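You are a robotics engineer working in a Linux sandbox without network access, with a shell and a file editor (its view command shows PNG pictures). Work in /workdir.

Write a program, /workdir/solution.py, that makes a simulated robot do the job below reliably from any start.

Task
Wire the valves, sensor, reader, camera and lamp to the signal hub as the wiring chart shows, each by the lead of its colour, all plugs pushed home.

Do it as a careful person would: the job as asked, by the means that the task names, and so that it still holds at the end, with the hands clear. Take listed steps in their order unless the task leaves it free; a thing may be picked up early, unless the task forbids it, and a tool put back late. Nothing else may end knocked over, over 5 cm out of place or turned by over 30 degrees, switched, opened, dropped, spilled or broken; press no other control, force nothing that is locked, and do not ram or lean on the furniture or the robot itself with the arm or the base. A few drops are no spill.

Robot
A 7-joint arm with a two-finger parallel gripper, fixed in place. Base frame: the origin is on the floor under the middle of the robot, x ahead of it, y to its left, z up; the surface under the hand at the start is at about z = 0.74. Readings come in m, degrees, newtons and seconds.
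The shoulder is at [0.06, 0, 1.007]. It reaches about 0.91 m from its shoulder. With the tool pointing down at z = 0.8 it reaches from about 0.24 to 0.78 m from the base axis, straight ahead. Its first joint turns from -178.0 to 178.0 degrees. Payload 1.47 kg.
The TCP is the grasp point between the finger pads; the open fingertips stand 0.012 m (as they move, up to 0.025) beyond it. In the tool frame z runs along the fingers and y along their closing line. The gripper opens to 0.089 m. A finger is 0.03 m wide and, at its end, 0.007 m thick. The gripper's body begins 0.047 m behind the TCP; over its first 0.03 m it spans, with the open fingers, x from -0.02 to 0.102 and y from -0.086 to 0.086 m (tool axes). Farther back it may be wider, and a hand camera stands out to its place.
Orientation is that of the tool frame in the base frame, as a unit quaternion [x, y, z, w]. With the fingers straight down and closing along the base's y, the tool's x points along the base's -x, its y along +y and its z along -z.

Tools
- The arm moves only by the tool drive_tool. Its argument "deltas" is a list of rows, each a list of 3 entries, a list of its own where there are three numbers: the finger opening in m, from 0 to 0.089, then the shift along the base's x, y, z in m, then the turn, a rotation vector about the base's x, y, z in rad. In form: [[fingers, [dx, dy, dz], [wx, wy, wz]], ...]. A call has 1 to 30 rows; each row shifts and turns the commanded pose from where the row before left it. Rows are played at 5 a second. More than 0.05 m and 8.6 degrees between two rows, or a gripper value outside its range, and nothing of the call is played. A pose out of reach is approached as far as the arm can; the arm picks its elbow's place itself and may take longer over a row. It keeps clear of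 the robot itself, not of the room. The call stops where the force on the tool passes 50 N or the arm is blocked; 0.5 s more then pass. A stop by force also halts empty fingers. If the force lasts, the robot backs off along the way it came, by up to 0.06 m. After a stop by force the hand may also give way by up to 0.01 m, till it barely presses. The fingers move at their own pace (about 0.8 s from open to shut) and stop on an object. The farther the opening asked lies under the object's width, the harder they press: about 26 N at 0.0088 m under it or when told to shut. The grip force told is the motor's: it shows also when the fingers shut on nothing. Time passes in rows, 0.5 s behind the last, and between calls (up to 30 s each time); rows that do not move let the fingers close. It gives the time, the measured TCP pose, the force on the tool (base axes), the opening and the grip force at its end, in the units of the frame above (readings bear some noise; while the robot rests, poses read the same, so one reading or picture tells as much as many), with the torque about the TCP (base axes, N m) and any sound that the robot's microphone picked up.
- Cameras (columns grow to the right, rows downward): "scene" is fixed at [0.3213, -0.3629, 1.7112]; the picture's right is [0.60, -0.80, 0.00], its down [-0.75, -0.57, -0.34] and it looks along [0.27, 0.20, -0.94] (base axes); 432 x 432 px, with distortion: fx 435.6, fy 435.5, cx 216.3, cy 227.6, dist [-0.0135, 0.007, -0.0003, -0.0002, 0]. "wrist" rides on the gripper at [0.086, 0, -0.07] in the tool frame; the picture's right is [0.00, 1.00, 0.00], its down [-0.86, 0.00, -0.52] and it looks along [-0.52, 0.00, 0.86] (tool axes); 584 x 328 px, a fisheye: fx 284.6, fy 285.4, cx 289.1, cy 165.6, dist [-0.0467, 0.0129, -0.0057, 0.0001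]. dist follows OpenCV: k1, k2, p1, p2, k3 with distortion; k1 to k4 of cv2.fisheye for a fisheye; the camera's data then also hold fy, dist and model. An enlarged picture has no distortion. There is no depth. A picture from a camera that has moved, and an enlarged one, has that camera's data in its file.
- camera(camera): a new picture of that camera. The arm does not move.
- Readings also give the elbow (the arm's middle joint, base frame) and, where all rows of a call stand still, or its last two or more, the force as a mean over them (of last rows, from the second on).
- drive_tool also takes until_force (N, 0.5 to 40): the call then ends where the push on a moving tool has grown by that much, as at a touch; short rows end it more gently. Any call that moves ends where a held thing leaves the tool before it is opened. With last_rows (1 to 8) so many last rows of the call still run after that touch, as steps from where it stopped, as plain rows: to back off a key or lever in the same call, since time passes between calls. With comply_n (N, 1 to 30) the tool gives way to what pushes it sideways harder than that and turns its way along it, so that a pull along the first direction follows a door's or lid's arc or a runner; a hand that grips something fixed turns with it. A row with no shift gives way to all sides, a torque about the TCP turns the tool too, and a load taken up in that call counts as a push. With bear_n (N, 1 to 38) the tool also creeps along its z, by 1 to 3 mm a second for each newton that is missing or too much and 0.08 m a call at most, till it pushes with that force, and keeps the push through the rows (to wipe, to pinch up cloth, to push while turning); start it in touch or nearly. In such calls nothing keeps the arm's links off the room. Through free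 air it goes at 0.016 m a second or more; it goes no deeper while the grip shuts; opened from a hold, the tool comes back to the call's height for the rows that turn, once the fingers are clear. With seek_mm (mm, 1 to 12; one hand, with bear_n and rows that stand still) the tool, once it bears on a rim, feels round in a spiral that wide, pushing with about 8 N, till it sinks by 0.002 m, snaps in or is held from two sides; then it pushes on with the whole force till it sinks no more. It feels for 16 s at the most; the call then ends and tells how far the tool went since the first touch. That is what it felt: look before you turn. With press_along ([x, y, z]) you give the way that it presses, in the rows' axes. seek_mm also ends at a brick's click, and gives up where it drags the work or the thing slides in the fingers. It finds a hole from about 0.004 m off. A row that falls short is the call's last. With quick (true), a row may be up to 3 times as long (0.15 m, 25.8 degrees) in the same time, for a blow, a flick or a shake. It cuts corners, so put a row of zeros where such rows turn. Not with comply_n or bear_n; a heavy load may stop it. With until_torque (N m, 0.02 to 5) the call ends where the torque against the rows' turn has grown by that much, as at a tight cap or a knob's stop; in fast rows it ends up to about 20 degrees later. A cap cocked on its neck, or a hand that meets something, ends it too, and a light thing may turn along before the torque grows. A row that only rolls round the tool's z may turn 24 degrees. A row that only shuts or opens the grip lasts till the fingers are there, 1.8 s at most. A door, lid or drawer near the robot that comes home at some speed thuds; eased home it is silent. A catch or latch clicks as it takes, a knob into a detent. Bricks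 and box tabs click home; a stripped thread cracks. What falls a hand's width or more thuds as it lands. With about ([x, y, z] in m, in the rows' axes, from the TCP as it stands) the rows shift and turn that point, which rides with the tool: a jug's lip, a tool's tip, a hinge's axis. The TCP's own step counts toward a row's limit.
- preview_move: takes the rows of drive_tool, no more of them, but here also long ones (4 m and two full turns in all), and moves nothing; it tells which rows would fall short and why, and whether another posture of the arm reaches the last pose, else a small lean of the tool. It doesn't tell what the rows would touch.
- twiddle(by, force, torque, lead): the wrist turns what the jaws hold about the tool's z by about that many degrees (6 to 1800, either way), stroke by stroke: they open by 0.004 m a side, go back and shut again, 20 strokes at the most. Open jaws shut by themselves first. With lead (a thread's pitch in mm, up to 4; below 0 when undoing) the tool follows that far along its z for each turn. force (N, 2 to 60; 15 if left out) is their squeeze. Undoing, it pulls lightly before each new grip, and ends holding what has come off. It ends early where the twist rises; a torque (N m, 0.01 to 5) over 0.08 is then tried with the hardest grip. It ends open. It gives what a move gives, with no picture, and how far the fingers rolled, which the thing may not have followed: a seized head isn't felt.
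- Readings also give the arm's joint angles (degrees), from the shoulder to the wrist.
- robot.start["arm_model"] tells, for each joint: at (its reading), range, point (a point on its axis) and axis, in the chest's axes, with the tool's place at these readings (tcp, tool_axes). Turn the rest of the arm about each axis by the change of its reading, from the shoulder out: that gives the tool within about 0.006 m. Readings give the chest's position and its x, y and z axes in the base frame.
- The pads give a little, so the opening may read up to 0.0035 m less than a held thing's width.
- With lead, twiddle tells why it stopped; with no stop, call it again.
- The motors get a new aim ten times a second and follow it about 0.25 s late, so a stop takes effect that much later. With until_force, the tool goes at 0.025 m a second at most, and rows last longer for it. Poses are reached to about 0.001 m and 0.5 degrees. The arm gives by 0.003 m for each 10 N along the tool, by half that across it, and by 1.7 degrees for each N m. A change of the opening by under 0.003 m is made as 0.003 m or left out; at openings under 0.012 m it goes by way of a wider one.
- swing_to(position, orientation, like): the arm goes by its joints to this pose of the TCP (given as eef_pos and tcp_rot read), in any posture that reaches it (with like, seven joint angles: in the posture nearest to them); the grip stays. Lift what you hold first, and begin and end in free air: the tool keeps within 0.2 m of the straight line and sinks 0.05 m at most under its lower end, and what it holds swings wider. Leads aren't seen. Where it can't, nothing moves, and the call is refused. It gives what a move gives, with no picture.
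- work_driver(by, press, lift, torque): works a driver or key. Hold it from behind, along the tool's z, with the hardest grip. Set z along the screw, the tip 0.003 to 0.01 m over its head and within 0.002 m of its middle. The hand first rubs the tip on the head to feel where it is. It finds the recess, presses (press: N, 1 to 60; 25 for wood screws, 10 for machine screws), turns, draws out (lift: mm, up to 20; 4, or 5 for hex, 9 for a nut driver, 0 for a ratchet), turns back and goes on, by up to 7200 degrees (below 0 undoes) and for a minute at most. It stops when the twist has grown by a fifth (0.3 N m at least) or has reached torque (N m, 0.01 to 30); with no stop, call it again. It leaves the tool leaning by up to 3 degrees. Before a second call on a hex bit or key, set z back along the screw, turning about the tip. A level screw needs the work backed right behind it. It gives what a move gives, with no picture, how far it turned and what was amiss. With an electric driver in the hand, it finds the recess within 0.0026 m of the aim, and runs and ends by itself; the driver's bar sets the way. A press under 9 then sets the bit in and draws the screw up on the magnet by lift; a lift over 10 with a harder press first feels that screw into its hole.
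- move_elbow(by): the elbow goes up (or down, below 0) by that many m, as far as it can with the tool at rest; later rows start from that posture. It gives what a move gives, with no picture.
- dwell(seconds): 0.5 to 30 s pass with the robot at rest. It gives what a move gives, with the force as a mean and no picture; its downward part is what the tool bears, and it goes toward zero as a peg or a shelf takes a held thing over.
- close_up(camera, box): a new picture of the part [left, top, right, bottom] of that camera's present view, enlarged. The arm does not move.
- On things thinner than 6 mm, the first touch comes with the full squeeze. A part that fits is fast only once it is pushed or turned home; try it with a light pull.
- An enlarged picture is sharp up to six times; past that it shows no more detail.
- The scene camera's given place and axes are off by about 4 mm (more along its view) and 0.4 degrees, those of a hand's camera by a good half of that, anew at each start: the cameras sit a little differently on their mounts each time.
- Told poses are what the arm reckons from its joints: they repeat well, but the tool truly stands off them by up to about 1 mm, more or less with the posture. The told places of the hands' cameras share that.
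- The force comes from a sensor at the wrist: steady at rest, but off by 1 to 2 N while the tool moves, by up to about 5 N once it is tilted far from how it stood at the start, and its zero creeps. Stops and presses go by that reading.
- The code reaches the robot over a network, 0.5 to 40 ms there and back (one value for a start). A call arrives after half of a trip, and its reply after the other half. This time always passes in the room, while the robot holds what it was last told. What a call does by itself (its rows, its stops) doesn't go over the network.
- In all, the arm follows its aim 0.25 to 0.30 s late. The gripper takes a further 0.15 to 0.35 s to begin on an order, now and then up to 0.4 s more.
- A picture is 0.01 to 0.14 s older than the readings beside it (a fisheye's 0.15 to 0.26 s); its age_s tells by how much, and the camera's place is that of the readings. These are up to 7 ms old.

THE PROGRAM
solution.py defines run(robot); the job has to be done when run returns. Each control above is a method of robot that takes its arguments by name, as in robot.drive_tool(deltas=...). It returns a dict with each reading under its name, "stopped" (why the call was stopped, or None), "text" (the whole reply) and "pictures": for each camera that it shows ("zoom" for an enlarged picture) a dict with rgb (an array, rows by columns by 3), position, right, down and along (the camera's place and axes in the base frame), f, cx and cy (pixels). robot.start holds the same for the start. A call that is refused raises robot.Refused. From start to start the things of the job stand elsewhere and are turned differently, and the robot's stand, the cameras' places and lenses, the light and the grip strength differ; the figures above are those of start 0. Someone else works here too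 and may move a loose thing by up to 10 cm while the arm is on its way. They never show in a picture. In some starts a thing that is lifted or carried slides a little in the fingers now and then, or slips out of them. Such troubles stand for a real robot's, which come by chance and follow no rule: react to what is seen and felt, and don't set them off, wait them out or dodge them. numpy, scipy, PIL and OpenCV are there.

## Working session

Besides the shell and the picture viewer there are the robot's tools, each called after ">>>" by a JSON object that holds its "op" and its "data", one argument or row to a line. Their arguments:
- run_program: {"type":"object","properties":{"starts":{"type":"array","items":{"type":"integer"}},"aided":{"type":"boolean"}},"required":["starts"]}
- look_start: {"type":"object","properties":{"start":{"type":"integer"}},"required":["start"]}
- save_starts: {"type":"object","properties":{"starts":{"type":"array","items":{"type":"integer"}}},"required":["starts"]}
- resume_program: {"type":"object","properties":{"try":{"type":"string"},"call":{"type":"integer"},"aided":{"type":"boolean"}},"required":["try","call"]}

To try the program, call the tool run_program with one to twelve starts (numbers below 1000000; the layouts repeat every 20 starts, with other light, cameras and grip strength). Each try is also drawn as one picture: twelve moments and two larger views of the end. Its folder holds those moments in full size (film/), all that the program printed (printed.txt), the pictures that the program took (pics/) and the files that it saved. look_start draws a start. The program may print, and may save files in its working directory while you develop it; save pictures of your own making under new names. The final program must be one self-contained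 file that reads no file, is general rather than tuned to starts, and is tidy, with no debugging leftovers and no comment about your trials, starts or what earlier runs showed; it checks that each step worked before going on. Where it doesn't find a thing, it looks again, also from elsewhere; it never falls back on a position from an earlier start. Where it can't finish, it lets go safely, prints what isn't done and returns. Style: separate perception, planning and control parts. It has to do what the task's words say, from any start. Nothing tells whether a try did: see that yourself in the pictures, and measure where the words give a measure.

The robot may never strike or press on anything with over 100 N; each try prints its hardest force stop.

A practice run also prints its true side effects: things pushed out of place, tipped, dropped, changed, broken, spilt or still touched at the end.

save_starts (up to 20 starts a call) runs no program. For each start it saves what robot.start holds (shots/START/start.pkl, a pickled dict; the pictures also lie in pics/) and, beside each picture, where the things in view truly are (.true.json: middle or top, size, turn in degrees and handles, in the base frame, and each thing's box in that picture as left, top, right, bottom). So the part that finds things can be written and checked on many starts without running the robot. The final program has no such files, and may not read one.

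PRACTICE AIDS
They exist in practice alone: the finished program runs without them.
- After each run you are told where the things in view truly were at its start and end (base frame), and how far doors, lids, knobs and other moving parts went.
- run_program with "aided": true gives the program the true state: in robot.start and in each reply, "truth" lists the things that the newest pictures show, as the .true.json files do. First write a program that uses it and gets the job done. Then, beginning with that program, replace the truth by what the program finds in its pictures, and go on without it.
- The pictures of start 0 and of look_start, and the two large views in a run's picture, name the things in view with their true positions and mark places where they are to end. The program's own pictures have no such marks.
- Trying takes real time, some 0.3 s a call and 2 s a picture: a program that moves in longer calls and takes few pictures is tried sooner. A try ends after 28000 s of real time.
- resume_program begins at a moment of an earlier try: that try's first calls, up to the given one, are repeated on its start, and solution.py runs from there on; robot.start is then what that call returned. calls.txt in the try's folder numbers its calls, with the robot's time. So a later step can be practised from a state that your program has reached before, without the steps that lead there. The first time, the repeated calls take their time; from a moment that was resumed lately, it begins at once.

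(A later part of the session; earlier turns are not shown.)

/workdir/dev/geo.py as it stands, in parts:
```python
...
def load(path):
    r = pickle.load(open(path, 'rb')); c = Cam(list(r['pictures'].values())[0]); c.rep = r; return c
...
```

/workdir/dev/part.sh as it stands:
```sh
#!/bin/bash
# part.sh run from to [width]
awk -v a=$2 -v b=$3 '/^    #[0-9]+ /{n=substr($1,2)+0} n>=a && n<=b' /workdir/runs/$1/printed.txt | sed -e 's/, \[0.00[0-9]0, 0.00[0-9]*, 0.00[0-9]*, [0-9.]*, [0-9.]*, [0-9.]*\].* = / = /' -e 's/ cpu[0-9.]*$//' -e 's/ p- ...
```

```bash
cd /workdir/dev && cat tail.py; cat over.py; python over.py 020_start107 | tail -60
```

```text
# ---- development logging ----
import pickle as _pickle, time as _time, traceback as _tb
np.set_printoptions(precision=3, suppress=True, linewidth=200)
_T0 = _time.time(); _N = [0]; _PIC = [0]; _COL = [None]
def _show(p):
    e = Rotation.from_matrix(p[:3, :3]).as_euler('ZYX', degrees=True)
    return f'({p[0,3]*1e3:.1f},{p[1,3]*1e3:.1f},{p[2,3]*1e3:.1f} y{e[0]:.1f} p{e[1]:.1f} r{e[2]:.1f})'
def _sock(s): return 'H' + s.name[-1] if s.name.startswith('hub') else 'D'
def _fmt(x):
    if isinstance(x, np.ndarray) and x.shape == (4, 4): return _show(x)
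    if isinstance(x, Grip): return f'Grip({_show(x.tool @ invert(leaning(0)))} o{x.opening*1e3:.1f} t{x.thickness*1e3:.1f} c{x.cost:.2f})'
    if isinstance(x, Surroundings): return f'{x.lead.colour}@{_show(x.plug)}' + ''.join(f' hang-{c}{v:.1f}' for c, v in x.hanging.items() if v > .1)
    if isinstance(x, Lead): return x.colour
    if isinstance(x, Step): return f'{x.lead.colour}@{_show(x.plug)}->{_sock(x.socket)}'
    if isinstance(x, Socket): return _sock(x)
    if isinstance(x, (list, tuple)): return '[' + ', '.join(_fmt(y) for y in x[:6]) + (f' ..{len(x)}' if len(x) > 6 else '') + ']'
    if isinstance(x, (float, np.floating)): return f'{x:.4f}'
    if isinstance(x, np.ndarray) and x.size > 20: return f'<{x.shape}>'
    if isinstance(x, (str, int, bool, np.bool_, np.ndarray, type(None))): return str(x)
    if isinstance(x, View): return f'pic{getattr(x, "n", "?")}'
    return type(x).__name__
class _Robot:
    def __init__(s, r): s.r = r; s.start = r.start; s.Refused = r.Refused
    def __getattr__(s, name):
        def call(**kw):
            t = _time.time(); rep = getattr(s.r, name)(**kw); _N[0] += 1
            opts = {k: v for k, v in kw.items() if k not in ('deltas', 'press_along', 'orientation', 'camera')}
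            line = f'    #{_N[0]} {name} {len(kw.get("deltas", ""))} {opts} {_time.time() - t:.1f}s'
            if 'eef_pos' in rep:
                T = frame(rep['eef_pos'], Rotation.from_quat(rep['tcp_rot']).as_matrix())
                line += f' t={rep.get("time_s")} {_show(T @ invert(leaning(0)))} F{np.array(rep.get("mean force", rep["force"]))} o{rep["opening"]*1e3:.1f} j{np.round(rep["joint angles"]).astype(int)}'
            known = ('time_s', 'eef_pos', 'tcp_rot', 'force', 'mean force', 'moment', 'opening', 'grip_force', 'joint angles', 'elbow', 'chest', 'joints allow')
            if not rep.get('pictures'): line += ' ' + ' | '.join(l for l in rep['text'].split('\n') if not l.startswith(known))
            if rep.get('stopped'): line += ' STOPPED ' + str(rep['stopped'])
            for c, p in (rep.get('pictures') or {}).items():
                p = dict(p); _PIC[0] = _N[0]; cv2.imwrite(f'p{_N[0]:04d}.png', p.pop('rgb')[..., ::-1]); _pickle.dump(p, open(f'p{_N[0]:04d}.pkl', 'wb'))
            if rep.get('pictures') and 'truth' in rep:
                _pickle.dump(rep['truth'], open(f't{_N[0]:04d}.pkl', 'wb'))
                if _COL[0]: line += ' TRUE ' + ' '.join(f"({t['centre'][0]*1e3:.0f},{t['centre'][1]*1e3:.0f},{t['centre'][2]*1e3:.0f} y{t.get('yaw',-90)+90:.0f} t{t.get('tilt')})" for t in rep['truth'] if t['name'] == _COL[0] + ' plug')
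            print(line, flush=True)
            return rep
        return call
_view_of = Hand.view_of
def _vo(self, reply):
    v = _view_of(self, reply); v.n = _PIC[0]; return v
Hand.view_of = _vo
_DEPTH = [0]
def _trace(owner, name, enter=False, quiet=False):
    f = owner.get(name) if isinstance(owner, dict) else getattr(owner, name, None)
    if f is None: return
    def g(*a, **k):
        if enter and len(a) > 1 and isinstance(a[1], Lead): _COL[0] = a[1].colour
        if enter and len(a) > 1 and isinstance(a[1], Step): _COL[0] = a[1].lead.colour
        if enter: print(f'> {name} {_fmt(a[1:])} [{_time.time() - _T0:.0f}s]', flush=True)
        t = _time.process_time(); _DEPTH[0] += quiet
        try: r = f(*a, **k)
        finally: _DEPTH[0] -= quiet
        if not _DEPTH[0] and (r is not None or not enter): print(f'  {name}{"" if enter else _fmt(a)[:170]} = {_fmt(r)} cpu{_time.process_time() - t:.1f}', flush=True)
        return r
    if isinstance(owner, dict): owner[name] = g
    else: setattr(owner, name, g)
for _n in ('find_hub', 'calibrate', 'read_chart', 'plan_grip', 'plan_tow', 'match_chart', 'worst_cover', 'crosses', 'fit_lying_plug', 'fit_held_plug', 'fit_seated_plug'): _trace(globals(), _n)
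_trace(globals(), 'plan_spot', quiet=True)
for _c in (Wiring, Lookout, Handling):
    for _n, _f in list(vars(_c).items()):
        if callable(_f) and (not _n.startswith('_') or _n == '__exit__') and _n not in ('tool_for', 'lead_along', 'give_way', 'handling', 'steps', 'views_of'): _trace(_c, _n, enter=True)
_Plan = Plan
class Plan(_Plan):
    def __init__(s, steps, rail, place):
        t = _time.process_time(); super().__init__(steps, rail, place)
        v = s.next_tow()
        print('  PLAN', ''.join(l.colour[:3] + ' ' for l in s.order), '|', ' '.join(f'{x.lead.colour[:3]}{_sock(x.socket)}({x.plug[0,3]*1e3:.0f},{x.plug[1,3]*1e3:.0f},{yaw_of(x.plug):.0f})@{p*1e3:.0f}{m*1e3:+.0f}' for x, p, m in zip(s.row, s.places, off_lane(s.places, s.lanes(s.order)))), f'c{s.cost(s.order):.2f}', 'TOW ' + _fmt(v) if v else '', f'cpu{_time.process_time() - t:.1f}', flush=True)
_trace(Surroundings, 'roofed')
_advance = Wiring.advance
def _adv(self, patience):
    if _N[0] > _LIMIT: raise SystemError('time limit')
    print('  STATE', _N[0], [(l.colour, "".join(str(int(s.filled) + int(s.home)) for s in l.sockets)) for l in self.leads])
    return _advance(self, patience)
Wiring.advance = _adv
_LIMIT = 700
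_survey = survey
def survey(hand, offset):
    r = _survey(hand, offset); rail, leads = r
    print('SURVEY', _show(rail.pose), 'J', np.round(hand.calibration.joints * 1e3, 1), 'M', np.round(hand.calibration.mount * 1e3, 1), hand.calibration.balance, [(l.colour, [(s.name, round(rail.along(s.pose), 4)) for s in l.sockets], PLUG_KINDS.index(l.kind)) for l in leads])
    _pickle.dump(dict(face=rail.pose, joints=hand.calibration.joints, mount=hand.calibration.mount, balance=hand.calibration.balance, hand_mount=hand.mount, hub=[(s.pose, PLUG_KINDS.index(s.kind)) for s in rail.hub], dev=[(s.pose, PLUG_KINDS.index(s.kind)) for s in rail.devices],
                      leads=[(l.colour, [rail.sockets.index(s) for s in l.sockets]) for l in leads]), open('survey.pkl', 'wb'))
    return r
_find_plugs = TableMap.find_plugs
def _fp(self, colour, width):
    r = _find_plugs(self, colour, width)
    if colour == _COL[0]: print('  find_plugs', colour, _fmt(r))
    return r
TableMap.find_plugs = _fp
_run = run
def run(robot):
    try: _run(_Robot(robot))
    except Exception: _tb.print_exc(file=__import__('sys').stdout)
    print((' ' * 1500 + '\n') + 'END', round(_time.time() - _T0), 's real')
import sys,re,glob,os
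for d in [os.path.basename(x) for a in sys.argv[1:] for x in sorted(glob.glob(f'/workdir/runs/{a}*' if '_' not in a else f'/workdir/runs/{a}'))]:
    print('=====',d); out=''; n=0
    for l in open(f'/workdir/runs/{d}/printed.txt'):
        l=l.rstrip()
        m=re.match(r'    #(\d+)',l)
        if m:
            n=int(m[1])
            if 'heard:' in l: out+=' <'+l.split('heard: ')[1].split('|')[0].split('STOPPED')[0].strip()+'>'
            if 'swing_to' in l: out+=' ~'
            if 'seek_mm' in l: out+=' seek'
            elif 'STOPPED' in l and "until_force': 3" not in l: out+=' STOP['+l.split('STOPPED ')[1].split(': ',1)[-1][:18]+']'
            continue
        if l.startswith(('> serve','> make_way')):
            m=re.search(r'\[(\w+)@\((\d+)\.\d,(-?\d+)\.\d,(\d+)\.\d y(-?\d+).*?->(\w+)',l)
            print(out); out=f"#{n} {l.split('[')[-1][:-1]} {m[1][:3]}{m[6]}{'*' if 'make_way' in l else ''}"
        elif l.startswith('  inspect ='):
            m=re.search(r'@\((\d+)\.\d,(-?\d+)\.\d,(\d+)\.\d y(-?\d+).*?\)(.*) cpu',l); out+=f' [{m[1]},{m[2]}{"" if m[3]=="747" else ","+m[3]} y{m[4]}]{m[5]}'
        elif l.startswith('  plan_grip') or l.startswith('  plan_tow'):
            c=re.search(r't([\d.]+) c([\d.]+)\)',l); out+=(' g' if 'plan_grip' in l else ' t')+(c[2] if c else '-')
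        elif l.startswith('> tow'): out+=' TOW'
        elif l.startswith('  plan_spot'):
            m=re.search(r'= \((\d+)\.\d,(-?\d+)\.\d,(\d+)\.\d y(-?\d+)',l); out+=f'({m[1]},{m[2]} y{m[4]})'
        elif l.startswith('> draw_back'): out+=' back'
        elif l.startswith('> plug_in'): out+=' IN'
        elif l.startswith(('> unplug','> reseat')): out+=' '+l[2:8].upper()+':'+''.join(re.search(r'\[(\w\w\w)\w*, (\w+)',l).groups())
        elif l.startswith('> scan_table'): out+=' SCAN'
        elif l.startswith('> audit'): out+=' AUDIT'
        elif l.startswith('> touch_housing'): out+=' touch'
        elif l.startswith('  fit_seated_plug'):
            m=re.search(r'pic\d+, \(([\d.]+),.*= \[\(([\d.]+),.*, ([\d.]+)\]',l); out+=f' {float(m[1])-float(m[2]):.1f}/{float(m[3])*10:.0f}'
        elif l.startswith('Setback'): out+=' !'+l[9:70].replace('the ','')
        elif l.startswith(('Not done','All plugs','END','Traceback')) or 'Error' in l: print(out); out=l
    print(out)
===== 020_start107
 ~ ~ ~ SCAN AUDIT
#31 179s bluD* [612,141,746 y12] t0.10 TOW(633,239 y23)
#47 254s bluH1* [645,95,746 y18] t0.10 TOW(648,195 y30)
#63 318s redD* ~ [613,11,746 y-36] t0.10 TOW(648,105 y-22)
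#81 393s redH2* [594,-38,746 y-31] t0.10 TOW(633,61 y-17)
#97 458s greD* ~ [652,-448,746 y-27] t0.10 TOW(604,-494 y-36)
#115 526s greH5* [672,-402,746 y-22] t0.10 TOW(649,-450 y-29)
#131 586s purD* [666,-333,746 y0] hang-purple0.4 t0.10 TOW(664,-401 y-8)
#147 644s purH6* [673,-292,746 y-2] t0.10 TOW(648,-357 y-11)
#163 706s yelD [670,-87,746 y7] g0.35 t0.10 IN <snap> -0.1/9
#189 798s yelH3 [677,-143,746 y-24] g0.17 t0.10 IN <snap> 0.2/10
#216 877s redH2 [636,60,746 y-9] g0.17 t0.10 IN <snap> -0.1/9
#245 992s bluD* [605,219,746 y55] t0.10 TOW(588,243 y58)
#261 1042s redD [683,117,746 y28] g0.34 t0.10 IN <snap> -0.7/8
#288 1143s bluH1 [640,192,746 y59] hang-red1.0 g0.22 t0.13 IN <snap> 0.0/9
#320 1280s bluD [579,218,746 y74] g0.35 t0.11 IN <snap> -0.6/9
#348 1385s blaD [658,-229,746 y2] g0.34 t0.10 IN <snap> -0.6/10
#379 1485s blaH4 [655,-174,746 y20] g0.20 t0.10 IN <snap> -0.1/9
#409 1580s purH6 [654,-362,746 y-21] hang-purple1.0 g1.31 t0.26 IN <snap> 0.2/10
#435 1676s purD [660,-404,746 y-19] hang-purple0.3 g0.78 t0.10 IN <snap> 0.1/9
#461 1775s greH5 [662,-479,746 y-47] g0.17 t0.10 IN <snap> 0.1/9
#488 1919s greD ~ [604,-498,746 y-68] g- t0.10 TOW(604,-483 y-67)
#506 1988s greD [607,-490,746 y-69] g- t0.11 TOW(619,-490 y-68)
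#522 2033s greD [619,-491,746 y-68] g- t0.20 TOW(619,-481 y-68)
#538 2076s greD [621,-482,746 y-66] g- t0.28 TOW(634,-492 y-65)
#554 2116s greD [634,-493,746 y-66] g- t0.18 TOW(634,-483 y-66)
#570 2161s greD [632,-482,746 y-66] g- t0.37 TOW(634,-492 y-66)
#586 2204s greD [633,-492,746 y-66] g- t0.52 TOW(649,-497 y-64)
#602 2244s greD [644,-482,746 y-64] g- t0.40 TOW(649,-492 y-64) back
#619 2294s greD ~ ~ [648,-488,746 y-62] g0.76 t0.47 IN ~ !a pose is out of reach. ~
#638 2370s greD ~ ~ [647,-486,748 y-61] g1.02 t0.56 IN ~ !a pose is out of reach. ~
#657 2451s greD ~ ~ [648,-487,746 y-60] g1.33 t0.65 IN ~ !a pose is out of reach. AUDIT ~ 0.0/0 0.0/0 0.2/9 -0.2/10 0.4/10 0.0/9 -0.8/9 0.2/9 0.1/9 0.0/10 0.0/9 -0.5/9 -0.3/9
Traceback (most recent call last):
SystemError: time limit
END 2569 s real
```

```bash
cd /workdir/dev && python over.py 020_start134 | head -40; ./part.sh 020_start107 630 640 260; cat sim.py
```

```text
===== 020_start134
 ~ ~ ~ SCAN AUDIT
#30 170s blaH4* [632,-80 y2] t0.10 TOW(633,-59 y5)
#46 231s blaD* [634,-132 y2] t0.10 TOW(648,-103 y6)
#62 290s greD* [589,-333 y-21] t0.10 TOW(573,-371 y-26)
#78 349s greH5* [600,-285 y-12] t0.10 TOW(588,-322 y-17)
#94 411s bluD* [608,278 y22] t0.10 TOW(603,340 y30)
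#110 461s bluH1* [629,229 y21] t0.10 TOW(633,296 y29)
#126 517s redD* [587,125 y2] t0.10 TOW(603,216 y14)
#142 573s redH2* [590,73 y-1] t0.20 TOW(618,172 y10)
#158 632s purD [679,-230 y-3] hang-purple0.4 hang-black0.4 g1.08 t0.25 IN back <snap> 0.1/10
#186 726s purH6 [679,-177 y5] hang-purple0.3 g0.72 t0.15 IN <snap> -0.1/10
#212 808s blaD [648,-102 y6] g0.36 t0.12 IN <snap> -1.0/9
#239 908s blaH4 [636,-52 y37] g0.26 t0.14 IN <snap> -0.4/9
#266 1000s greH5 [588,-323 y-22] g0.18 t0.10 IN <snap> -0.1/8
#293 1116s greD ~ [560,-351 y-67] g- t0.11 TOW(588,-356 y-64)
#311 1180s greD [588,-355 y-65] g- t0.16 TOW(603,-366 y-64)
#327 1234s greD [602,-365 y-66] g- t0.20 TOW(588,-370 y-68)
#343 1283s greD [587,-370 y-71] g- t0.34 TOW(573,-370 y-73)
#359 1335s greD [572,-369 y-75] g- t0.22 TOW(558,-359 y-76)
#375 1383s greD [558,-359 y-77] g- t0.22 TOW(543,-349 y-78)
#391 1435s greD [542,-349 y-80] g- t0.24 TOW(543,-339 y-79)
#407 1487s greD [542,-339 y-80] g- t0.21 TOW(543,-349 y-80)
#423 1538s greD [542,-349 y-81] g- t0.46 TOW(543,-339 y-80)
#439 1588s greD [542,-339 y-81] g- t0.36 TOW(543,-349 y-81) back
#456 1662s greD [542,-349 y-81] g- t0.53 TOW(543,-339 y-81)
#472 1719s greD [543,-339 y-81] g- t0.70 TOW(543,-349 y-81)
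#488 1773s greD [541,-349 y-82] g- t0.81 TOW(543,-339 y-81) back
#505 1854s greD [542,-339 y-81] g- t0.88 TOW(543,-349 y-81)
#521 1916s greD [542,-349 y-82] g- t1.05 TOW(543,-339 y-82)
#537 1970s greD [542,-339 y-82] g- t1.00 TOW(543,-349 y-82) back
#554 2026s greD [543,-350 y-82] g- t1.23 TOW(543,-340 y-82)
#570 2069s greD [543,-340 y-82] g- t1.35 TOW(543,-350 y-82)
#586 2114s greD [542,-349 y-83] g- t1.45 TOW(543,-339 y-82) back
#603 2170s greD [543,-339 y-82] g- t1.48 TOW(543,-349 y-82) back
#620 2226s greD [543,-348 y-82] g- t1.61 TOW(543,-338 y-82)
#636 2269s greD [542,-337 y-82] g- t1.71 TOW(543,-352 y-83)
#652 2317s greD [542,-353 y-83] g- t1.39 TOW(543,-343 y-83)
#668 2370s greD [543,-343 y-83] g- t1.93 TOW(558,-358 y-81)
#684 2417s greD [557,-358 y-81] g- t1.05 TOW(543,-348 y-83)
#630 16 (439.6,-0.2,1030.6 y-0.1 p-19.8 r0.1) F[ 0.3 -0.7  0.1] o30.0 
#631 swing_to 0 {'position': [0.44, 0.0, 1.03], 'like': [85, 65, -85, 120, 80, 55, 130]} (439.8,-0.1,1029.9 y0.0 p-20.1 r-0.2) F[ 0.2 -0.6  0.1] o30.0 
> pick_up [Handling, green@(648.2,-488.9,746.6 y-62.9), Grip((635.5,-464.1,769.1 y-62.9 p-20.0 r-0.0) o27.0 t15.0 c0.76)] [2345s]
> take [(648.2,-488.9,746.6 y-62.9), Grip((635.5,-464.1,769.1 y-62.9 p-20.0 r-0.0) o27.0 t15.0 c0.76)] [2345s]
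#632 27 (626.7,-446.2,820.7 y-63.0 p-19.9 r0.2) F[ 0.1 -0.6  0. ] o26.7 
#633 7 {'until_force': 4.0} (629.0,-450.3,809.2 y-63.0 p-19.9 r0.2) F[ 0.1 -0.3  0. ] o26.7 out of reach, approached as far as the arm can: row 4 (row 4: joint 7 at its end (1 is at the shoulder); short by 0.005 m and 0.0 degrees)
> __exit__ [type, OutOfReach, traceback] [2352s]
#634 5 (618.9,-431.2,869.9 y-62.6 p-20.0 r0.3) F[ 0.1 -0.7  0. ] o26.7 
Setback: a pose is out of reach.
  STATE 634 [('red', '22'), ('blue', '22'), ('yellow', '22'), ('black', '22'), ('green', '20'), ('purple', '22')]
> advance [3] [2353s]
  PLAN gre  | greD(648,-489,-63)@-328+0 c-0.49 
> look_down [[ 0.648 -0.489  0.747]] [2353s]
#635 14 (440.6,-0.2,1030.8 y0.0 p-19.9 r-0.1) F[ 0.3 -0.6 -0.1] o30.0 
#636 swing_to 0 {'position': [0.44, 0.0, 1.03], 'like': [-85, 65, 85, 120, -80, 55, -130]} (439.9,-0.6,1029.9 y-0.0 p-20.0 r0.1) F[ 0.3 -0.1  0. ] o30.0 
#637 15 (615.1,-462.6,919.7 y-37.0 p-12.0 r-0.1) F[ 0.24 -1.27  0.05] o30.0 
#638 camera 0 1.5s TRUE (693,-205,780 y0 t89) (641,-472,747 y-63 t90)
  find_plugs green [[0.9055, (649.0,-488.5,746.6 y-60.0)]]
  look_down = TableMap
  PLAN gre  | greD(649,-489,-60)@-328+0 c-0.50 
> serve [green@(649.0,-488.5,746.6 y-60.0)->D, TableMap] [2370s]
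> inspect [green@(649.0,-488.5,746.6 y-60.0)->D] [2370s]
#639 15 (439.6,-1.5,1030.2 y-0.1 p-20.2 r-0.2) F[ 0.1 -0.2  0. ] o30.0 
#640 swing_to 0 {'position': [0.44, 0.0, 1.03], 'like': [85, 65, -85, 120, 80, 55, 130]} (439.7,-0.1,1030.2 y0.3 p-20.2 r-0.2) F[ 0.2 -0.2  0. ] o30.0 
from lib import *
KIND=dict(red=0,blue=0,green=0,yellow=1,black=2,purple=3)
SOCK=dict(red=(.297,.06),blue=(.253,.10),yellow=(.178,.02),black=(-.02,-.17),purple=(-.10,-.238),green=(-.06,-.306))
class Map:
    def __init__(s,rail,leads): s.rail=rail; s.leads=leads
def clutter_at(maps,points,colours,unseen=0):
    out=np.zeros(len(points))
    for l in maps[0].leads:
        if l.colour in colours:
            for p in l.last_seen:
                x,y,_=apply(invert(p),points).T; out=np.maximum(out,((x<0)&(x>-.2)&(abs(y)<np.where(x>-.032,.009,.002))))
    return out
import lib; lib.clutter_at=clutter_at
def swung(plug,other):
    middle=apply(plug,(-.016,0,0)); bend=bend_between(level(other[:3,3],0),plug); sw=wrapped(bearing(middle[:2]-bend)-yaw_of(plug))
    return level(middle,yaw_of(plug)+.75*sw)@shift(.016)
L=pickle.load(open('layouts.pkl','rb')); tot=0
for k,(hub,plugs) in L.items():
    if len(sys.argv)>1 and k%2!=int(sys.argv[1]): continue
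    leads=[]
    for c,ps in plugs.items():
        so=[Socket(level((.709,hub+o,.78),0),PLUG_KINDS[KIND[c]],'H' if abs(o)<.11 else 'D') for o in SOCK[c]]; leads.append(Lead(c,so,[level((*p[:2,3],.7475),yaw_of(p)) for p in ps]))
    if k==13: next(l for l in leads if l.colour=="red").beneath={"blue"}
    ss=[s for l in leads for s in l.sockets]; rail=Rail(level((.709,hub,.78),0),[s for s in ss if s.name=='H'],[s for s in ss if s.name=='D'])
    nm=lambda s:dict(red='r',blue='b',yellow='y',black='k',purple='p',green='g')[s.lead.colour]+s.socket.name
    hand=level((.6,hub+.2,.9),0); out=''; t=time.time(); risk=0
    while any(l.open_sockets for l in leads):
        plan=make_plan(steps_of(leads,rail),rail,hand); v=plan.next_tow(); st=plan.next_plug()
        if v:
            boxes=rail_boxes(rail)+[b for s in plan.row if s is not v for b in plug_boxes(s.plug,s.lead.kind.width)]
            g=Grip(tool_around(v.plug,.742,.02,14),.027,.015,0); cords=list(present_cords(leads).values())
            spot=plan_spot(v,[s for s in plan.row if s is not v],g,cords,boxes,Map(rail,leads),posture_for_tow(v,g,rail,None)); v.socket.tows+=1; tot+=1
            d=(spot[:2,3]-v.plug[:2,3])*1e3; out+=f' {nm(v)}({d[0]:.0f},{d[1]:.0f}>{(.709-spot[0,3])*1e3:.0f},{place_of(spot,rail)*1e3:.0f},{yaw_of(spot):.0f})'; v.lead.forget(v.plug); m=v.lead.last_seen[0]; mid=apply(m,(-.016,0,0)); b=apply(m,(-.213,0,0))+(spot-v.plug)[:3,3]/2; v.lead.last_seen=[spot,level(mid,bearing(mid-b))@shift(.016)]; hand=spot; continue
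        c=cover(present_cords(leads).values(),st.plug,st.lead.kind.width); a=awkwardness(st.plug,st.socket); risk+=c
        out+=' '+nm(st)+(f'[{c:.2f}]' if c>.12 else '')+(f'<{a:.1f}>' if a>.3 else '')
        st.socket.filled=True; st.lead.last_seen=[swung(p,st.socket.pose) for p in st.lead.last_seen if p is not st.plug]; hand=st.socket.pose
    print(k,f'r{risk:.1f}',out)
print('tows',tot,time.time()-t)
```

```bash
cd /workdir/dev && python over.py 020 | grep -E "=====|gre|blu"; cat t40.py | head -40
```

```text
===== 020_start107
#31 179s bluD* [612,141,746 y12] t0.10 TOW(633,239 y23)
#47 254s bluH1* [645,95,746 y18] t0.10 TOW(648,195 y30)
#97 458s greD* ~ [652,-448,746 y-27] t0.10 TOW(604,-494 y-36)
#115 526s greH5* [672,-402,746 y-22] t0.10 TOW(649,-450 y-29)
#245 992s bluD* [605,219,746 y55] t0.10 TOW(588,243 y58)
#288 1143s bluH1 [640,192,746 y59] hang-red1.0 g0.22 t0.13 IN <snap> 0.0/9
#320 1280s bluD [579,218,746 y74] g0.35 t0.11 IN <snap> -0.6/9
#461 1775s greH5 [662,-479,746 y-47] g0.17 t0.10 IN <snap> 0.1/9
#488 1919s greD ~ [604,-498,746 y-68] g- t0.10 TOW(604,-483 y-67)
#506 1988s greD [607,-490,746 y-69] g- t0.11 TOW(619,-490 y-68)
#522 2033s greD [619,-491,746 y-68] g- t0.20 TOW(619,-481 y-68)
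#538 2076s greD [621,-482,746 y-66] g- t0.28 TOW(634,-492 y-65)
#554 2116s greD [634,-493,746 y-66] g- t0.18 TOW(634,-483 y-66)
#570 2161s greD [632,-482,746 y-66] g- t0.37 TOW(634,-492 y-66)
#586 2204s greD [633,-492,746 y-66] g- t0.52 TOW(649,-497 y-64)
#602 2244s greD [644,-482,746 y-64] g- t0.40 TOW(649,-492 y-64) back
#619 2294s greD ~ ~ [648,-488,746 y-62] g0.76 t0.47 IN ~ !a pose is out of reach. ~
#638 2370s greD ~ ~ [647,-486,748 y-61] g1.02 t0.56 IN ~ !a pose is out of reach. ~
#657 2451s greD ~ ~ [648,-487,746 y-60] g1.33 t0.65 IN ~ !a pose is out of reach. AUDIT ~ 0.0/0 0.0/0 0.2/9 -0.2/10 0.4/10 0.0/9 -0.8/9 0.2/9 0.1/9 0.0/10 0.0/9 -0.5/9 -0.3/9
===== 020_start113
#129 594s bluH1 [677,211,746 y4] hang-yellow0.1 g0.34 t0.10 IN <snap> 0.3/9
#159 698s bluD [691,274,746 y13] g0.34 t0.10 IN <snap> -0.1/9
#361 1440s greH5 [640,-266,746 y-14] g0.17 t0.10 IN <snap> -0.1/9
#388 1555s greD ~ [622,-316,746 y-53] g0.34 t0.10 IN <snap> ~ -0.4/10 AUDIT -0.4/10 0.5/10 -0.3/10 0.5/10 0.1/9 -0.8/9 0.5/9 0.2/9 0.3/10 0.3/9 0.0/9 ~ -0.1/9
===== 020_start119
#46 225s greD* [616,-284 y2] t0.10 TOW(633,-317 y-2)
#62 276s greH5* [614,-232 y2] t0.10 TOW(633,-273 y-3)
#78 338s bluD* [555,283 y6] t0.10 TOW(574,384 y18)
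#94 388s bluH1* ~ [563,229 y-7] t0.20 TOW(589,340 y7)
#310 1118s greH5 [632,-274 y-3] g0.18 t0.11 IN <snap> -0.1/9
#337 1217s greD ~ [616,-295 y-45] g0.42 t0.13 IN ~ <snap> -0.5/10
#421 1528s bluH1 [588,339 y7] g0.17 t0.10 IN <snap> 0.0/10
#448 1644s bluD ~ [554,338 y73] g0.36 t0.10 IN <snap> -0.2/10 AUDIT -0.7/9 0.2/10 -0.4/10 0.3/10 -0.1/9 -0.2/10 0.2/9 0.1/9 0.0/9 0.3/9 -0.2/10 ~ -0.4/8
===== 020_start120
#31 183s bluD* [669,169 y7] t0.10 TOW(649,289 y24)
#47 258s bluH1* [678,116 y-4] t0.10 TOW(649,240 y12)
#212 905s greH5 [661,-361 y15] g0.17 t0.10 IN <snap> -0.1/9
#239 1017s greD [659,-396 y-43] g0.34 t0.10 IN <snap> -0.5/10
#373 1492s bluH1 [650,242 y16] g0.17 t0.10 IN <snap> 0.0/9
#400 1607s bluD [620,239 y56] g0.34 t0.10 IN <snap> -0.2/10 AUDIT -0.5/10 0.3/8 -0.3/10 0.3/10 0.0/9 -0.1/10 0.3/9 0.1/9 0.0/9 0.1/9 -0.2/10 -0.2/9
===== 020_start121
#47 256s greD* [598,-365,746 y16] t0.10 TOW(618,-410 y10)
#63 310s greH5* [583,-315,746 y16] t0.10 TOW(618,-366 y9)
#79 365s bluD* [661,202,746 y15] t0.10 TOW(648,291 y27)
#95 419s bluH1* [677,151,746 y7] t0.10 TOW(648,247 y20)
#301 1159s greH5 [617,-366,746 y8] g0.17 t0.10 IN <snap> 0.0/8
#328 1269s greD [605,-390,752 y-47] g0.36 t0.15 IN seek <snap> -0.3/10
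#413 1625s bluH1 [649,248,746 y26] g0.17 t0.10 IN <snap> 0.1/10
#443 1748s bluD [618,240,746 y57] g0.34 t0.10 IN <snap> -0.1/10 AUDIT -0.4/10 0.2/10 -0.4/10 0.1/9 0.0/8 -0.1/9 0.3/9 0.1/8 0.1/9 -0.1/8 -0.1/9 0.0/9
===== 020_start123
#31 184s bluD* [673,223,746 y2] t0.10 TOW(650,333 y17)
#47 257s bluH1* [677,171,746 y-4] t0.10 TOW(650,289 y12)
#229 965s greH5 [653,-312,746 y-6] g0.17 t0.10 IN <snap> 0.2/8
#255 1068s greD [645,-366,746 y-49] g0.34 t0.10 IN <snap> -0.1/10
#393 1525s bluH1 [650,289,746 y16] g0.17 t0.10 IN <snap> -0.2/8
#419 1629s bluD [621,284,746 y55] g0.34 t0.10 IN <snap> -0.1/9 AUDIT -0.5/9 0.3/10 -0.4/10 0.3/10 0.1/8 -0.4/10 0.2/9 -0.3/7 0.0/8 -0.3/8 -0.3/9 -0.3/8
===== 020_start124
#30 181s greD* [646,-421 y7] t0.10 TOW(618,-461 y2)
#46 244s greH5* [640,-369 y7] t0.10 TOW(618,-417 y1)
#62 301s bluD* [601,139 y10] t0.10 TOW(604,239 y23)
#78 364s bluH1* [612,84 y-2] t0.10 TOW(619,190 y11)
#234 910s greH5 [618,-416 y-1] g0.17 t0.10 IN <snap> -0.1/8
#261 1013s greD [604,-442,754 y-48] g0.20 t0.10 IN seek touch <snap> -0.6/10
#420 1608s bluH1 [620,191 y12] g0.17 t0.10 IN <snap> -0.1/9
#448 1730s bluD [581,192 y66] g0.35 t0.10 IN <snap> -0.3/9 AUDIT -0.5/9 0.1/7 -0.3/10 0.2/10 -0.1/9 -0.1/10 0.0/9 0.0/8 0.0/10 -0.4/9 -0.4/10 -0.2/8
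===== 020_start126
#64 300s bluD* ~ [589,241 y0] t0.10 TOW(618,335 y12)
#82 376s bluH1* [601,180 y-10] t0.10 TOW(618,291 y4)
#244 921s greH5 [644,-310 y4] g0.17 t0.10 IN <snap> -0.2/10
#271 1022s greD [634,-343 y-43] g0.34 t0.10 IN <snap> -0.4/10
#409 1517s bluH1 [617,291 y6] g0.17 t0.10 IN <snap> -0.1/10
#435 1624s bluD [590,290 y63] g0.37 t0.11 IN <snap> -0.4/10 AUDIT -0.4/10 0.1/10 -0.4/10 -0.1/10 -0.1/9 -0.5/10 0.1/10 -0.1/10 -0.1/10 0.0/9 -0.3/10 -0.4/9
===== 020_start129
#48 260s bluD* [594,184 y12] t0.10 TOW(619,290 y23)
#64 328s bluH1* [626,133 y16] t0.10 TOW(634,251 y29)
#278 1159s greH5 [637,-356 y20] g0.17 t0.10 IN <snap> -0.2/8
#304 1264s greD [635,-389 y-39] g0.34 t0.10 IN <snap> -0.4/10
#371 1510s bluD* ~ [590,273 y58] t0.10 TOW(574,295 y61)
#416 1672s bluH1 [627,253 y65] g0.17 t0.10 IN <snap> -0.2/9
#443 1813s bluD [562,261 y78] g0.34 t0.10 IN <snap> -0.1/10 AUDIT -0.5/10 0.3/9 -0.3/10 0.3/10 0.0/8 -0.1/10 0.3/9 -0.1/9 0.0/10 0.0/9 -0.3/9 -0.2/9
===== 020_start130
#32 172s greD* [617,-404,746 y-14] t0.10 TOW(620,-416 y-15)
#48 229s greH5* [629,-354,746 y-13] t0.10 TOW(635,-372 y-16)
#64 282s bluD* ~ [629,209,746 y-23] t0.10 TOW(649,279 y-13)
#82 347s bluH1* [608,161,746 y-23] t0.10 TOW(650,235 y-12)
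#256 942s greH5 [635,-373,746 y-15] g0.23 t0.12 IN <snap> 0.0/9
#282 1051s greD [609,-405,746 y-51] g0.36 t0.11 IN <snap> -0.5/10
#419 1512s bluH1 ~ [650,235,746 y-13] g0.17 t0.10 IN <snap> -0.1/10
#447 1627s bluD ~ [630,240,746 y54] g0.46 t0.14 IN <snap> -0.4/10 AUDIT -0.5/10 0.2/10 0.0/10 0.3/10 -0.1/9 -0.5/10 0.3/9 -0.1/9 0.0/10 0.3/10 -0.3/10 -0.3/9
===== 020_start134
#62 290s greD* [589,-333 y-21] t0.10 TOW(573,-371 y-26)
#78 349s greH5* [600,-285 y-12] t0.10 TOW(588,-322 y-17)
#94 411s bluD* [608,278 y22] t0.10 TOW(603,340 y30)
#110 461s bluH1* [629,229 y21] t0.10 TOW(633,296 y29)
#266 1000s greH5 [588,-323 y-22] g0.18 t0.10 IN <snap> -0.1/8
#293 1116s greD ~ [560,-351 y-67] g- t0.11 TOW(588,-356 y-64)
#311 1180s greD [588,-355 y-65] g- t0.16 TOW(603,-366 y-64)
#327 1234s greD [602,-365 y-66] g- t0.20 TOW(588,-370 y-68)
#343 1283s greD [587,-370 y-71] g- t0.34 TOW(573,-370 y-73)
#359 1335s greD [572,-369 y-75] g- t0.22 TOW(558,-359 y-76)
#375 1383s greD [558,-359 y-77] g- t0.22 TOW(543,-349 y-78)
#391 1435s greD [542,-349 y-80] g- t0.24 TOW(543,-339 y-79)
#407 1487s greD [542,-339 y-80] g- t0.21 TOW(543,-349 y-80)
#423 1538s greD [542,-349 y-81] g- t0.46 TOW(543,-339 y-80)
#439 1588s greD [542,-339 y-81] g- t0.36 TOW(543,-349 y-81) back
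#456 1662s greD [542,-349 y-81] g- t0.53 TOW(543,-339 y-81)
#472 1719s greD [543,-339 y-81] g- t0.70 TOW(543,-349 y-81)
#488 1773s greD [541,-349 y-82] g- t0.81 TOW(543,-339 y-81) back
#505 1854s greD [542,-339 y-81] g- t0.88 TOW(543,-349 y-81)
#521 1916s greD [542,-349 y-82] g- t1.05 TOW(543,-339 y-82)
#537 1970s greD [542,-339 y-82] g- t1.00 TOW(543,-349 y-82) back
#554 2026s greD [543,-350 y-82] g- t1.23 TOW(543,-340 y-82)
#570 2069s greD [543,-340 y-82] g- t1.35 TOW(543,-350 y-82)
#586 2114s greD [542,-349 y-83] g- t1.45 TOW(543,-339 y-82) back
#603 2170s greD [543,-339 y-82] g- t1.48 TOW(543,-349 y-82) back
#620 2226s greD [543,-348 y-82] g- t1.61 TOW(543,-338 y-82)
#636 2269s greD [542,-337 y-82] g- t1.71 TOW(543,-352 y-83)
#652 2317s greD [542,-353 y-83] g- t1.39 TOW(543,-343 y-83)
#668 2370s greD [543,-343 y-83] g- t1.93 TOW(558,-358 y-81)
#684 2417s greD [557,-358 y-81] g- t1.05 TOW(543,-348 y-83)
#700 2465s greD [542,-349 y-83] g- t2.15 TOW(543,-339 y-83) back
===== 020_start138
#31 173s bluD* [667,142 y-2] t0.10 TOW(650,235 y10)
#47 232s bluH1* [664,89 y-4] t0.10 TOW(650,191 y9)
#95 420s greD* [625,-428 y23] t0.10 TOW(590,-456 y21)
#111 489s greH5* [604,-380 y23] t0.10 TOW(590,-412 y20)
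#232 890s greH5 [591,-413 y16] g0.17 t0.10 IN <snap> -0.4/9
#259 991s greD [584,-436 y-53] g0.34 t0.10 IN <snap> -0.5/10
#392 1467s bluH1 [651,191 y13] g0.17 t0.10 IN <snap> -0.1/10
#421 1577s bluD [623,188 y56] g0.34 t0.10 IN <snap> -0.2/9 AUDIT -0.6/10 0.1/7 -0.4/10 0.2/10 -0.1/9 -0.5/10 0.3/9 -0.5/9 0.1/8 -0.2/9 -0.3/9 -0.3/9
from lib import *
R=pickle.load(open('surveys.pkl','rb')); places=OFF+DEV
M=pickle.load(open('../shots/0/start.pkl','rb'))['arm_model']
def twists(q):
    T=np.eye(4); out=[]
    for a,p,ax,qq in zip(M['at'],M['point'],M['axis'],q):
        p=np.array(p)+[0,0,1.007]; ax=np.array(ax)/np.linalg.norm(ax)
        out.append((apply(T,p),T[:3,:3]@ax))
        T=T@frame(p)@nudge(np.r_[0,0,0,ax*np.radians(qq-a)])@frame(-p)
    return out
def jac(q):
    return np.array([np.r_[np.cross(p,ax),ax] for p,ax in twists(q)]).T
def proj(v,pose,p):
    l=(p-pose[:3,3])@pose[:3,:3]; return l[:2]/l[2]*v['focal']+v['centre']
if __name__=='__main__':
  for r in R:
    face=level((.709,r['hub'],.78),0); pts=apply(face,np.outer(places,[0,1,0]))
    Js=[jac(q) for q in r['J']]
    def res(x,mode):
        out=[]
        poses=[]
        for i,v in enumerate(r['views']):
            pose=v['told']@nudge(x[:6])
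            if mode>=1: pose=nudge(Js[i]@x[6:13])@pose
            if mode>=2: pose=nudge(np.r_[x[13:16],0,0,0])@pose
            poses.append(pose)
        for i,j,px,_ in r['S']:
            out.append(proj(r['views'][i],poses[i],pts[j])-px)
        return np.concatenate(out+[x[:6]/np.repeat([.004,.008],3)*.2,x[6:13]/.003*.2,x[13:16]/.001*.2])
    line=f"{r['run']:14s} {r['n0']:3d} hub{r['hub']:6.3f} n{len(r['S'])}"
    for mode in (0,1,2):
        f=least_squares(res,np.zeros(16),args=(mode,),x_scale=.001,loss='soft_l1',f_scale=.5)
        e=f.fun[:-16].reshape(-1,2); line+=f' | {np.sqrt(np.mean(e**2)):.2f} med{np.median(np.abs(e)):.2f}'
    print(line,(f.x*1e3).round(1))
```

```bash
cd /workdir/dev && cat lib.py | head -50; python - <<'E'
import pickle,numpy as np
M=pickle.load(open('../shots/0/start.pkl','rb'))['arm_model']
for k,v in M.items(): print(k,v)
E
grep -h "at its end" ../runs/0*/printed.txt | cut -c1-260 | head -30
```

```text
import sys,time,pickle,glob,json
exec(''.join(open(f).read() for f in sorted(glob.glob('/workdir/src/[0-8]*.py'))))
np.set_printoptions(precision=3, suppress=True, linewidth=180)
from geo import sheet
from scipy.optimize import least_squares
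def P(p): return list(pickle.load(open(p,'rb'))['pictures'].values())[0]
def show(p):
    e=Rotation.from_matrix(p[:3,:3]).as_euler('ZYX',degrees=True); return f'({p[0,3]*1e3:.1f},{p[1,3]*1e3:.1f},{p[2,3]*1e3:.1f} y{e[0]:.1f} p{e[1]:.1f} r{e[2]:.1f})'
OFF=[.1,.06,.02,-.02,-.06,-.1]; DEV=[.297,.253,.178,-.17,-.238,-.306]
def mkrail(y,x=.709,yaw=0):
    f=level((x,y,.78),yaw); return Rail(f,[Socket(f@shift(y=o),PLUG_KINDS[0]) for o in OFF],[Socket(f@shift(y=o),PLUG_KINDS[0]) for o in DEV])
W=dict(red=.015,yellow=.015,green=.015,blue=.015,purple=.019,black=.019)
def draw(view,poses,im=None):
    im=np.clip(view.rgb,0,255).astype(np.uint8) if im is None else im
    for pose,w in poses:
        pts,_=outline(view,pose,w)
        for u in view.project(apply(pose,pts)): cv2.circle(im,(int(u[0]*16),int(u[1]*16)),12,(255,0,255),-1,cv2.LINE_AA,4)
    return im
import re,functools
_M=pickle.load(open('/workdir/shots/0/start.pkl','rb'))['arm_model']
@functools.cache
def joints_of(d):
    J={}; last=None
    for l in open(d+'/printed.txt'):
        if l.startswith('    #'):
            m=re.search(r' j\[([^\]]*)\]',l)
            if m: last=[float(x) for x in m[1].split()]
            J[int(l.split()[0][1:])]=last
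    return J
def TW(d,n): return joint_twists(_M,shift(z=1.007),joints_of(d)[n])
def PV(d,n,c=None):
    p=pickle.load(open(f'{d}/p{n:04d}.pkl','rb')); p['rgb']=cv2.imread(f'{d}/p{n:04d}.png')[...,::-1]; return View(p,TW(d,n),c or Calibration())
def load_survey(d):
    s=pickle.load(open(d+'/survey.pkl','rb')); rail=Rail(s['face'],[Socket(p,PLUG_KINDS[k],f'hub {i+1}') for i,(p,k) in enumerate(s['hub'])],[Socket(p,PLUG_KINDS[k]) for p,k in s['dev']])
    leads={c:Lead(c,[rail.sockets[i] for i in ii]) for c,ii in s['leads']}
    c=Calibration(s.get('joints',np.zeros(7)),s['mount'],s['balance'])
    return rail,leads,(lambda n: PV(d,n,c)),s
at [81.56, -40.3, -66.29, 118.76, -36.75, 81.99, -152.68]
range [[-175.0, 175.0], [-116.0, 118.0], [-175.0, 175.0], [-3.0, 181.0], [-175.0, 175.0], [-95.0, 178.0], [-175.0, 175.0]]
point [[0.06, 0.0, 0.0], [0.06, 0.0, 0.0], [0.0322, -0.1874, 0.2235], [0.0821, -0.1786, 0.2371], [0.4122, -0.0595, 0.251], [0.4122, -0.0595, 0.251], [0.4797, -0.0245, 0.1541]]
axis [[0.0, 0.0, 1.0], [-0.9892, 0.1467, 0.0], [-0.0949, -0.6397, 0.7627], [-0.2954, 0.7498, 0.5921], [0.879, 0.4561, -0.139], [-0.4606, 0.8876, -0.0005], [0.0006, -0.0003, -1.0]]
slides [False, False, False, False, False, False, False]
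tcp [0.4798, -0.0246, 0.0043]
tool_axes [[-1.0, -0.0019, -0.0006], [-0.0019, 1.0, -0.0003], [0.0006, -0.0003, -1.0]]
GO [ 0.62 -0.36  0.83] 1.24 time_s: 13.8 | eef_pos: [0.6194, -0.3454, 0.8297] | tcp_rot: [0.0, 0.966, 0.0, 0.26] | force: [0.0, 0.4, 0.0] | moment: [-0.02, 0.04, -0.02] | opening: 0.0887 | grip_force: 0.0 | joint angles: [84.4, -86.8, -92.7, 99.5, -89.5, 56.8,
GO [ 0.6184 -0.163   0.9053] 1.09 time_s: 9.9 | eef_pos: [0.6293, -0.1393, 0.8921] | tcp_rot: [-0.185, 0.958, 0.041, 0.213] | force: [0.1, 0.4, -0.2] | moment: [-0.01, 0.02, -0.02] | opening: 0.0887 | grip_force: 0.1 | joint angles: [95.3, -93.0, -77.1, 111.1,
    #23 preview_move 1 {} 0.8s would fall short: row 1 (row 1: joint 1 at its end (1 is at the shoulder); short by 0.171 m and 23.0 degrees; no clear posture reaches the last pose from here)
would fall short: row 1 (row 1: joint 1 at its end (1 is at the shoulder); short by 0.171 m and 23.0 degrees; no clear posture reaches the last pose from here)
    #24 preview_move 1 {} 0.5s would fall short: row 1 (row 1: joint 7 at its end (1 is at the shoulder); short by 0.105 m and 14.0 degrees; another posture of the arm reaches the last pose)
would fall short: row 1 (row 1: joint 7 at its end (1 is at the shoulder); short by 0.105 m and 14.0 degrees; another posture of the arm reaches the last pose)
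    #25 drive_tool 13 {} 2.1s t=46.0 (598.5,-368.2,924.4 y-27.5 p-2.4 r1.4) F[ 0.3  0.1 -0.1] o29.6 j[-175  -68   94   68   71   93  144] out of reach, approached as far as the arm can: row 11 (row 11: joint 1 at its end (1 is at the shoulder); short by 0.016 
    #82 drive_tool 5 {} 1.2s t=164.5 (694.4,259.0,917.2 y-0.2 p-6.1 r-0.1) F[-0.5  0.   0.4] o22.8 j[ 58  79 -99  61  85  97 176] out of reach, approached as far as the arm can: row 3 (row 3: joint 7 at its end (1 is at the shoulder); short by 0.004 m and 1.0 
    #576 drive_tool 4 {} 1.5s t=1067.3 (697.8,250.0,921.3 y-0.1 p-4.9 r0.0) F[ 0.3  0.3 -0.6] o22.8 j[  54   82 -105   58   92  102  176] out of reach, approached as far as the arm can: row 2 (row 2: joint 7 at its end (1 is at the shoulder); short by 0.008 m 
    #479 drive_tool 4 {} 1.2s t=858.6 (699.0,248.9,920.2 y0.4 p-4.6 r-0.2) F[0.2 0.1 0.6] o22.8 j[  54   81 -103   57   90  101  175] out of reach, approached as far as the arm can: row 2 (row 2: joint 7 at its end (1 is at the shoulder); short by 0.003 m and 
    #466 drive_tool 4 {} 2.0s t=850.6 (699.0,248.0,921.0 y-0.0 p-4.5 r0.2) F[-0.2  0.2  0.8] o22.8 j[  54   80 -103   57   89  101  176] out of reach, approached as far as the arm can: row 2 (row 2: joint 7 at its end (1 is at the shoulder); short by 0.003 m a
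    #63 drive_tool 11 {'until_force': 3.0} 3.6s t=148.7 (574.9,-97.9,803.5 y-22.6 p0.5 r-71.9) F[ 0.2 -4.3 -0.7] o8.7 j[  57  118 -102   79   47   96  176] out of reach, approached as far as the arm can: row 2 (row 2: joint 2, 7 at its end (1 is at the shoulde
    #101 drive_tool 11 {'until_force': 3.0} 4.7s t=226.4 (576.3,-99.5,802.0 y-16.9 p-2.2 r-71.8) F[ 0.  -4.5 -1.3] o6.7 j[ 63 118 -97  88  47  87 176] out of reach, approached as far as the arm can: row 2 (row 2: joint 2, 7 at its end (1 is at the shoulder); s
    #120 drive_tool 27 {'until_force': 6.0} 24.7s t=264.6 (576.6,-99.0,807.3 y-25.6 p0.2 r-68.6) F[ 0.1 -4.1 -1.1] o6.7 j[  53  118 -106   77   51  100  175] out of reach, approached as far as the arm can: row 27 (row 27: joint 2, 7 at its end (1 is at the sho
    #140 drive_tool 11 {'until_force': 3.0} 5.4s t=305.9 (579.9,-98.6,797.1 y-15.1 p-1.8 r-71.5) F[ 0.  -4.2 -1.7] o6.7 j[ 64 117 -96  88  47  85 176] out of reach, approached as far as the arm can: row 3 (row 3: joint 2, 7 at its end (1 is at the shoulder); s
    #160 drive_tool 11 {'until_force': 3.0} 5.1s t=346.3 (578.4,-101.2,802.1 y-26.7 p1.3 r-68.2) F[ 0.  -4.3 -1.1] o7.3 j[  51  118 -108   74   53  103  175] out of reach, approached as far as the arm can: row 3 (row 3: joint 2, 7 at its end (1 is at the shoul
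    #162 drive_tool 5 {} 1.8s t=349.3 (600.8,-55.7,824.1 y-26.1 p2.0 r-68.4) F[-0.2 -4.4 -1.3] o16.0 j[  44  118 -123   61   60  114  175] out of reach, approached as far as the arm can: row 4 (row 4: joint 2, 7 at its end (1 is at the shoulder); short by 0.00
    #179 drive_tool 28 {'until_force': 6.0} 24.3s t=383.5 (630.7,-117.1,806.4 y-21.8 p1.0 r-69.0) F[-0.4 -4.5 -1.5] o18.8 j[  40  118 -117   62   57  102  175] out of reach, approached as far as the arm can: row 28 (row 28: joint 2, 7 at its end (1 is at the s
    #181 drive_tool 5 {} 1.6s t=386.5 (640.8,-89.9,818.9 y-21.4 p1.3 r-69.4) F[-0.2 -4.5 -1.2] o26.9 j[  36  118 -128   54   63  109  176] out of reach, approached as far as the arm can: row 3 (row 3: joint 2, 7 at its end (1 is at the shoulder); short by 0.01
    #198 drive_tool 27 {'until_force': 6.0} 25.1s t=419.6 (583.3,-109.5,809.0 y-31.0 p0.7 r-63.0) F[-0.2 -4.1 -0.9] o6.7 j[  44  118 -115   71   60  109  175] out of reach, approached as far as the arm can: row 25 (row 25: joint 2, 7 at its end (1 is at the sh
    #200 drive_tool 5 {} 1.5s t=422.4 (599.9,-79.1,828.2 y-30.7 p1.3 r-63.2) F[-0.3 -4.2 -0.7] o14.8 j[  38  118 -129   61   67  118  175] out of reach, approached as far as the arm can: row 3 (row 3: joint 2, 7 at its end (1 is at the shoulder); short by 0.01
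    #80 drive_tool 11 {'until_force': 3.0} 7.5s t=188.8 (563.8,-10.4,778.2 y-7.1 p0.6 r-71.1) F[0.8 0.1 0.6] o5.9 j[ 77 118 -92  92  47  86 175] out of reach, approached as far as the arm can: row 8 (row 8: joint 2, 7 at its end (1 is at the shoulder); short b
    #190 drive_tool 11 {'until_force': 3.0} 9.8s t=421.8 (571.6,-15.7,778.8 y-0.6 p-2.1 r-72.2) F[1.2 0.5 0. ] o3.5 j[ 82 118 -88  98  47  76 175] out of reach, approached as far as the arm can: row 8 (row 8: joint 2, 7 at its end (1 is at the shoulder); short
    #1032 drive_tool 4 {} 2.3s t=2898.3 (698.8,251.0,918.7 y0.1 p-5.4 r-0.4) F[-0.8  0.1  1.3] o22.9 j[ 56  79 -99  59  86  98 176] out of reach, approached as far as the arm can: row 2 (row 2: joint 7 at its end (1 is at the shoulder); short by 0.003 m and 0.
    #339 drive_tool 8 {} 4.8s t=909.5 (697.8,250.8,921.1 y0.1 p-5.3 r0.2) F[ 0.3 -0.7  0. ] o22.8 j[  55   82 -105   59   91  101  175] out of reach, approached as far as the arm can: row 6 (row 6: joint 7 at its end (1 is at the shoulder); short by 0.006 m an
    #328 drive_tool 4 {} 1.9s t=652.0 (694.6,-253.8,919.3 y0.1 p-5.7 r-0.0) F[-0.3 -0.7 -0.3] o22.7 j[ -58   77   96   61  -82   96 -175] out of reach, approached as far as the arm can: row 2 (row 2: joint 7 at its end (1 is at the shoulder); short by 0.004 m 
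    #519 drive_tool 4 {} 1.8s t=981.7 (698.8,248.8,921.3 y0.2 p-5.0 r0.1) F[-0.4 -0.1 -0.2] o22.7 j[  55   81 -103   58   89  101  175] out of reach, approached as far as the arm can: row 2 (row 2: joint 7 at its end (1 is at the shoulder); short by 0.004 m an
    #128 drive_tool 4 {} 1.2s t=278.3 (652.9,-394.9,891.2 y-28.9 p-4.1 r0.3) F[-0.4  0.  -0.2] o30.0 j[-35  83 -11  -4  12  97 175] out of reach, approached as far as the arm can: row 1 (row 1: joint 4, 7 at its end (1 is at the shoulder); short by 0.012 m and
    #131 drive_tool 14 {} 3.7s t=284.3 (650.2,-395.9,894.4 y-28.9 p-4.1 r0.3) F[0.1 0.1 0.1] o30.0 j[-35  83 -11  -4  12  97 175] out of reach, approached as far as the arm can: row 1 (row 1: joint 4, 7 at its end (1 is at the shoulder); short by 0.021 m and 0
    #132 drive_tool 14 {} 1.2s t=285.2 (647.6,-396.8,897.8 y-28.9 p-3.6 r0.3) F[-0.1  0.3  0.2] o30.0 j[-35  82 -11  -3  12  98 174] out of reach, approached as far as the arm can: row 1 (row 1: joint 4, 7 at its end (1 is at the shoulder); short by 0.02 m and
```

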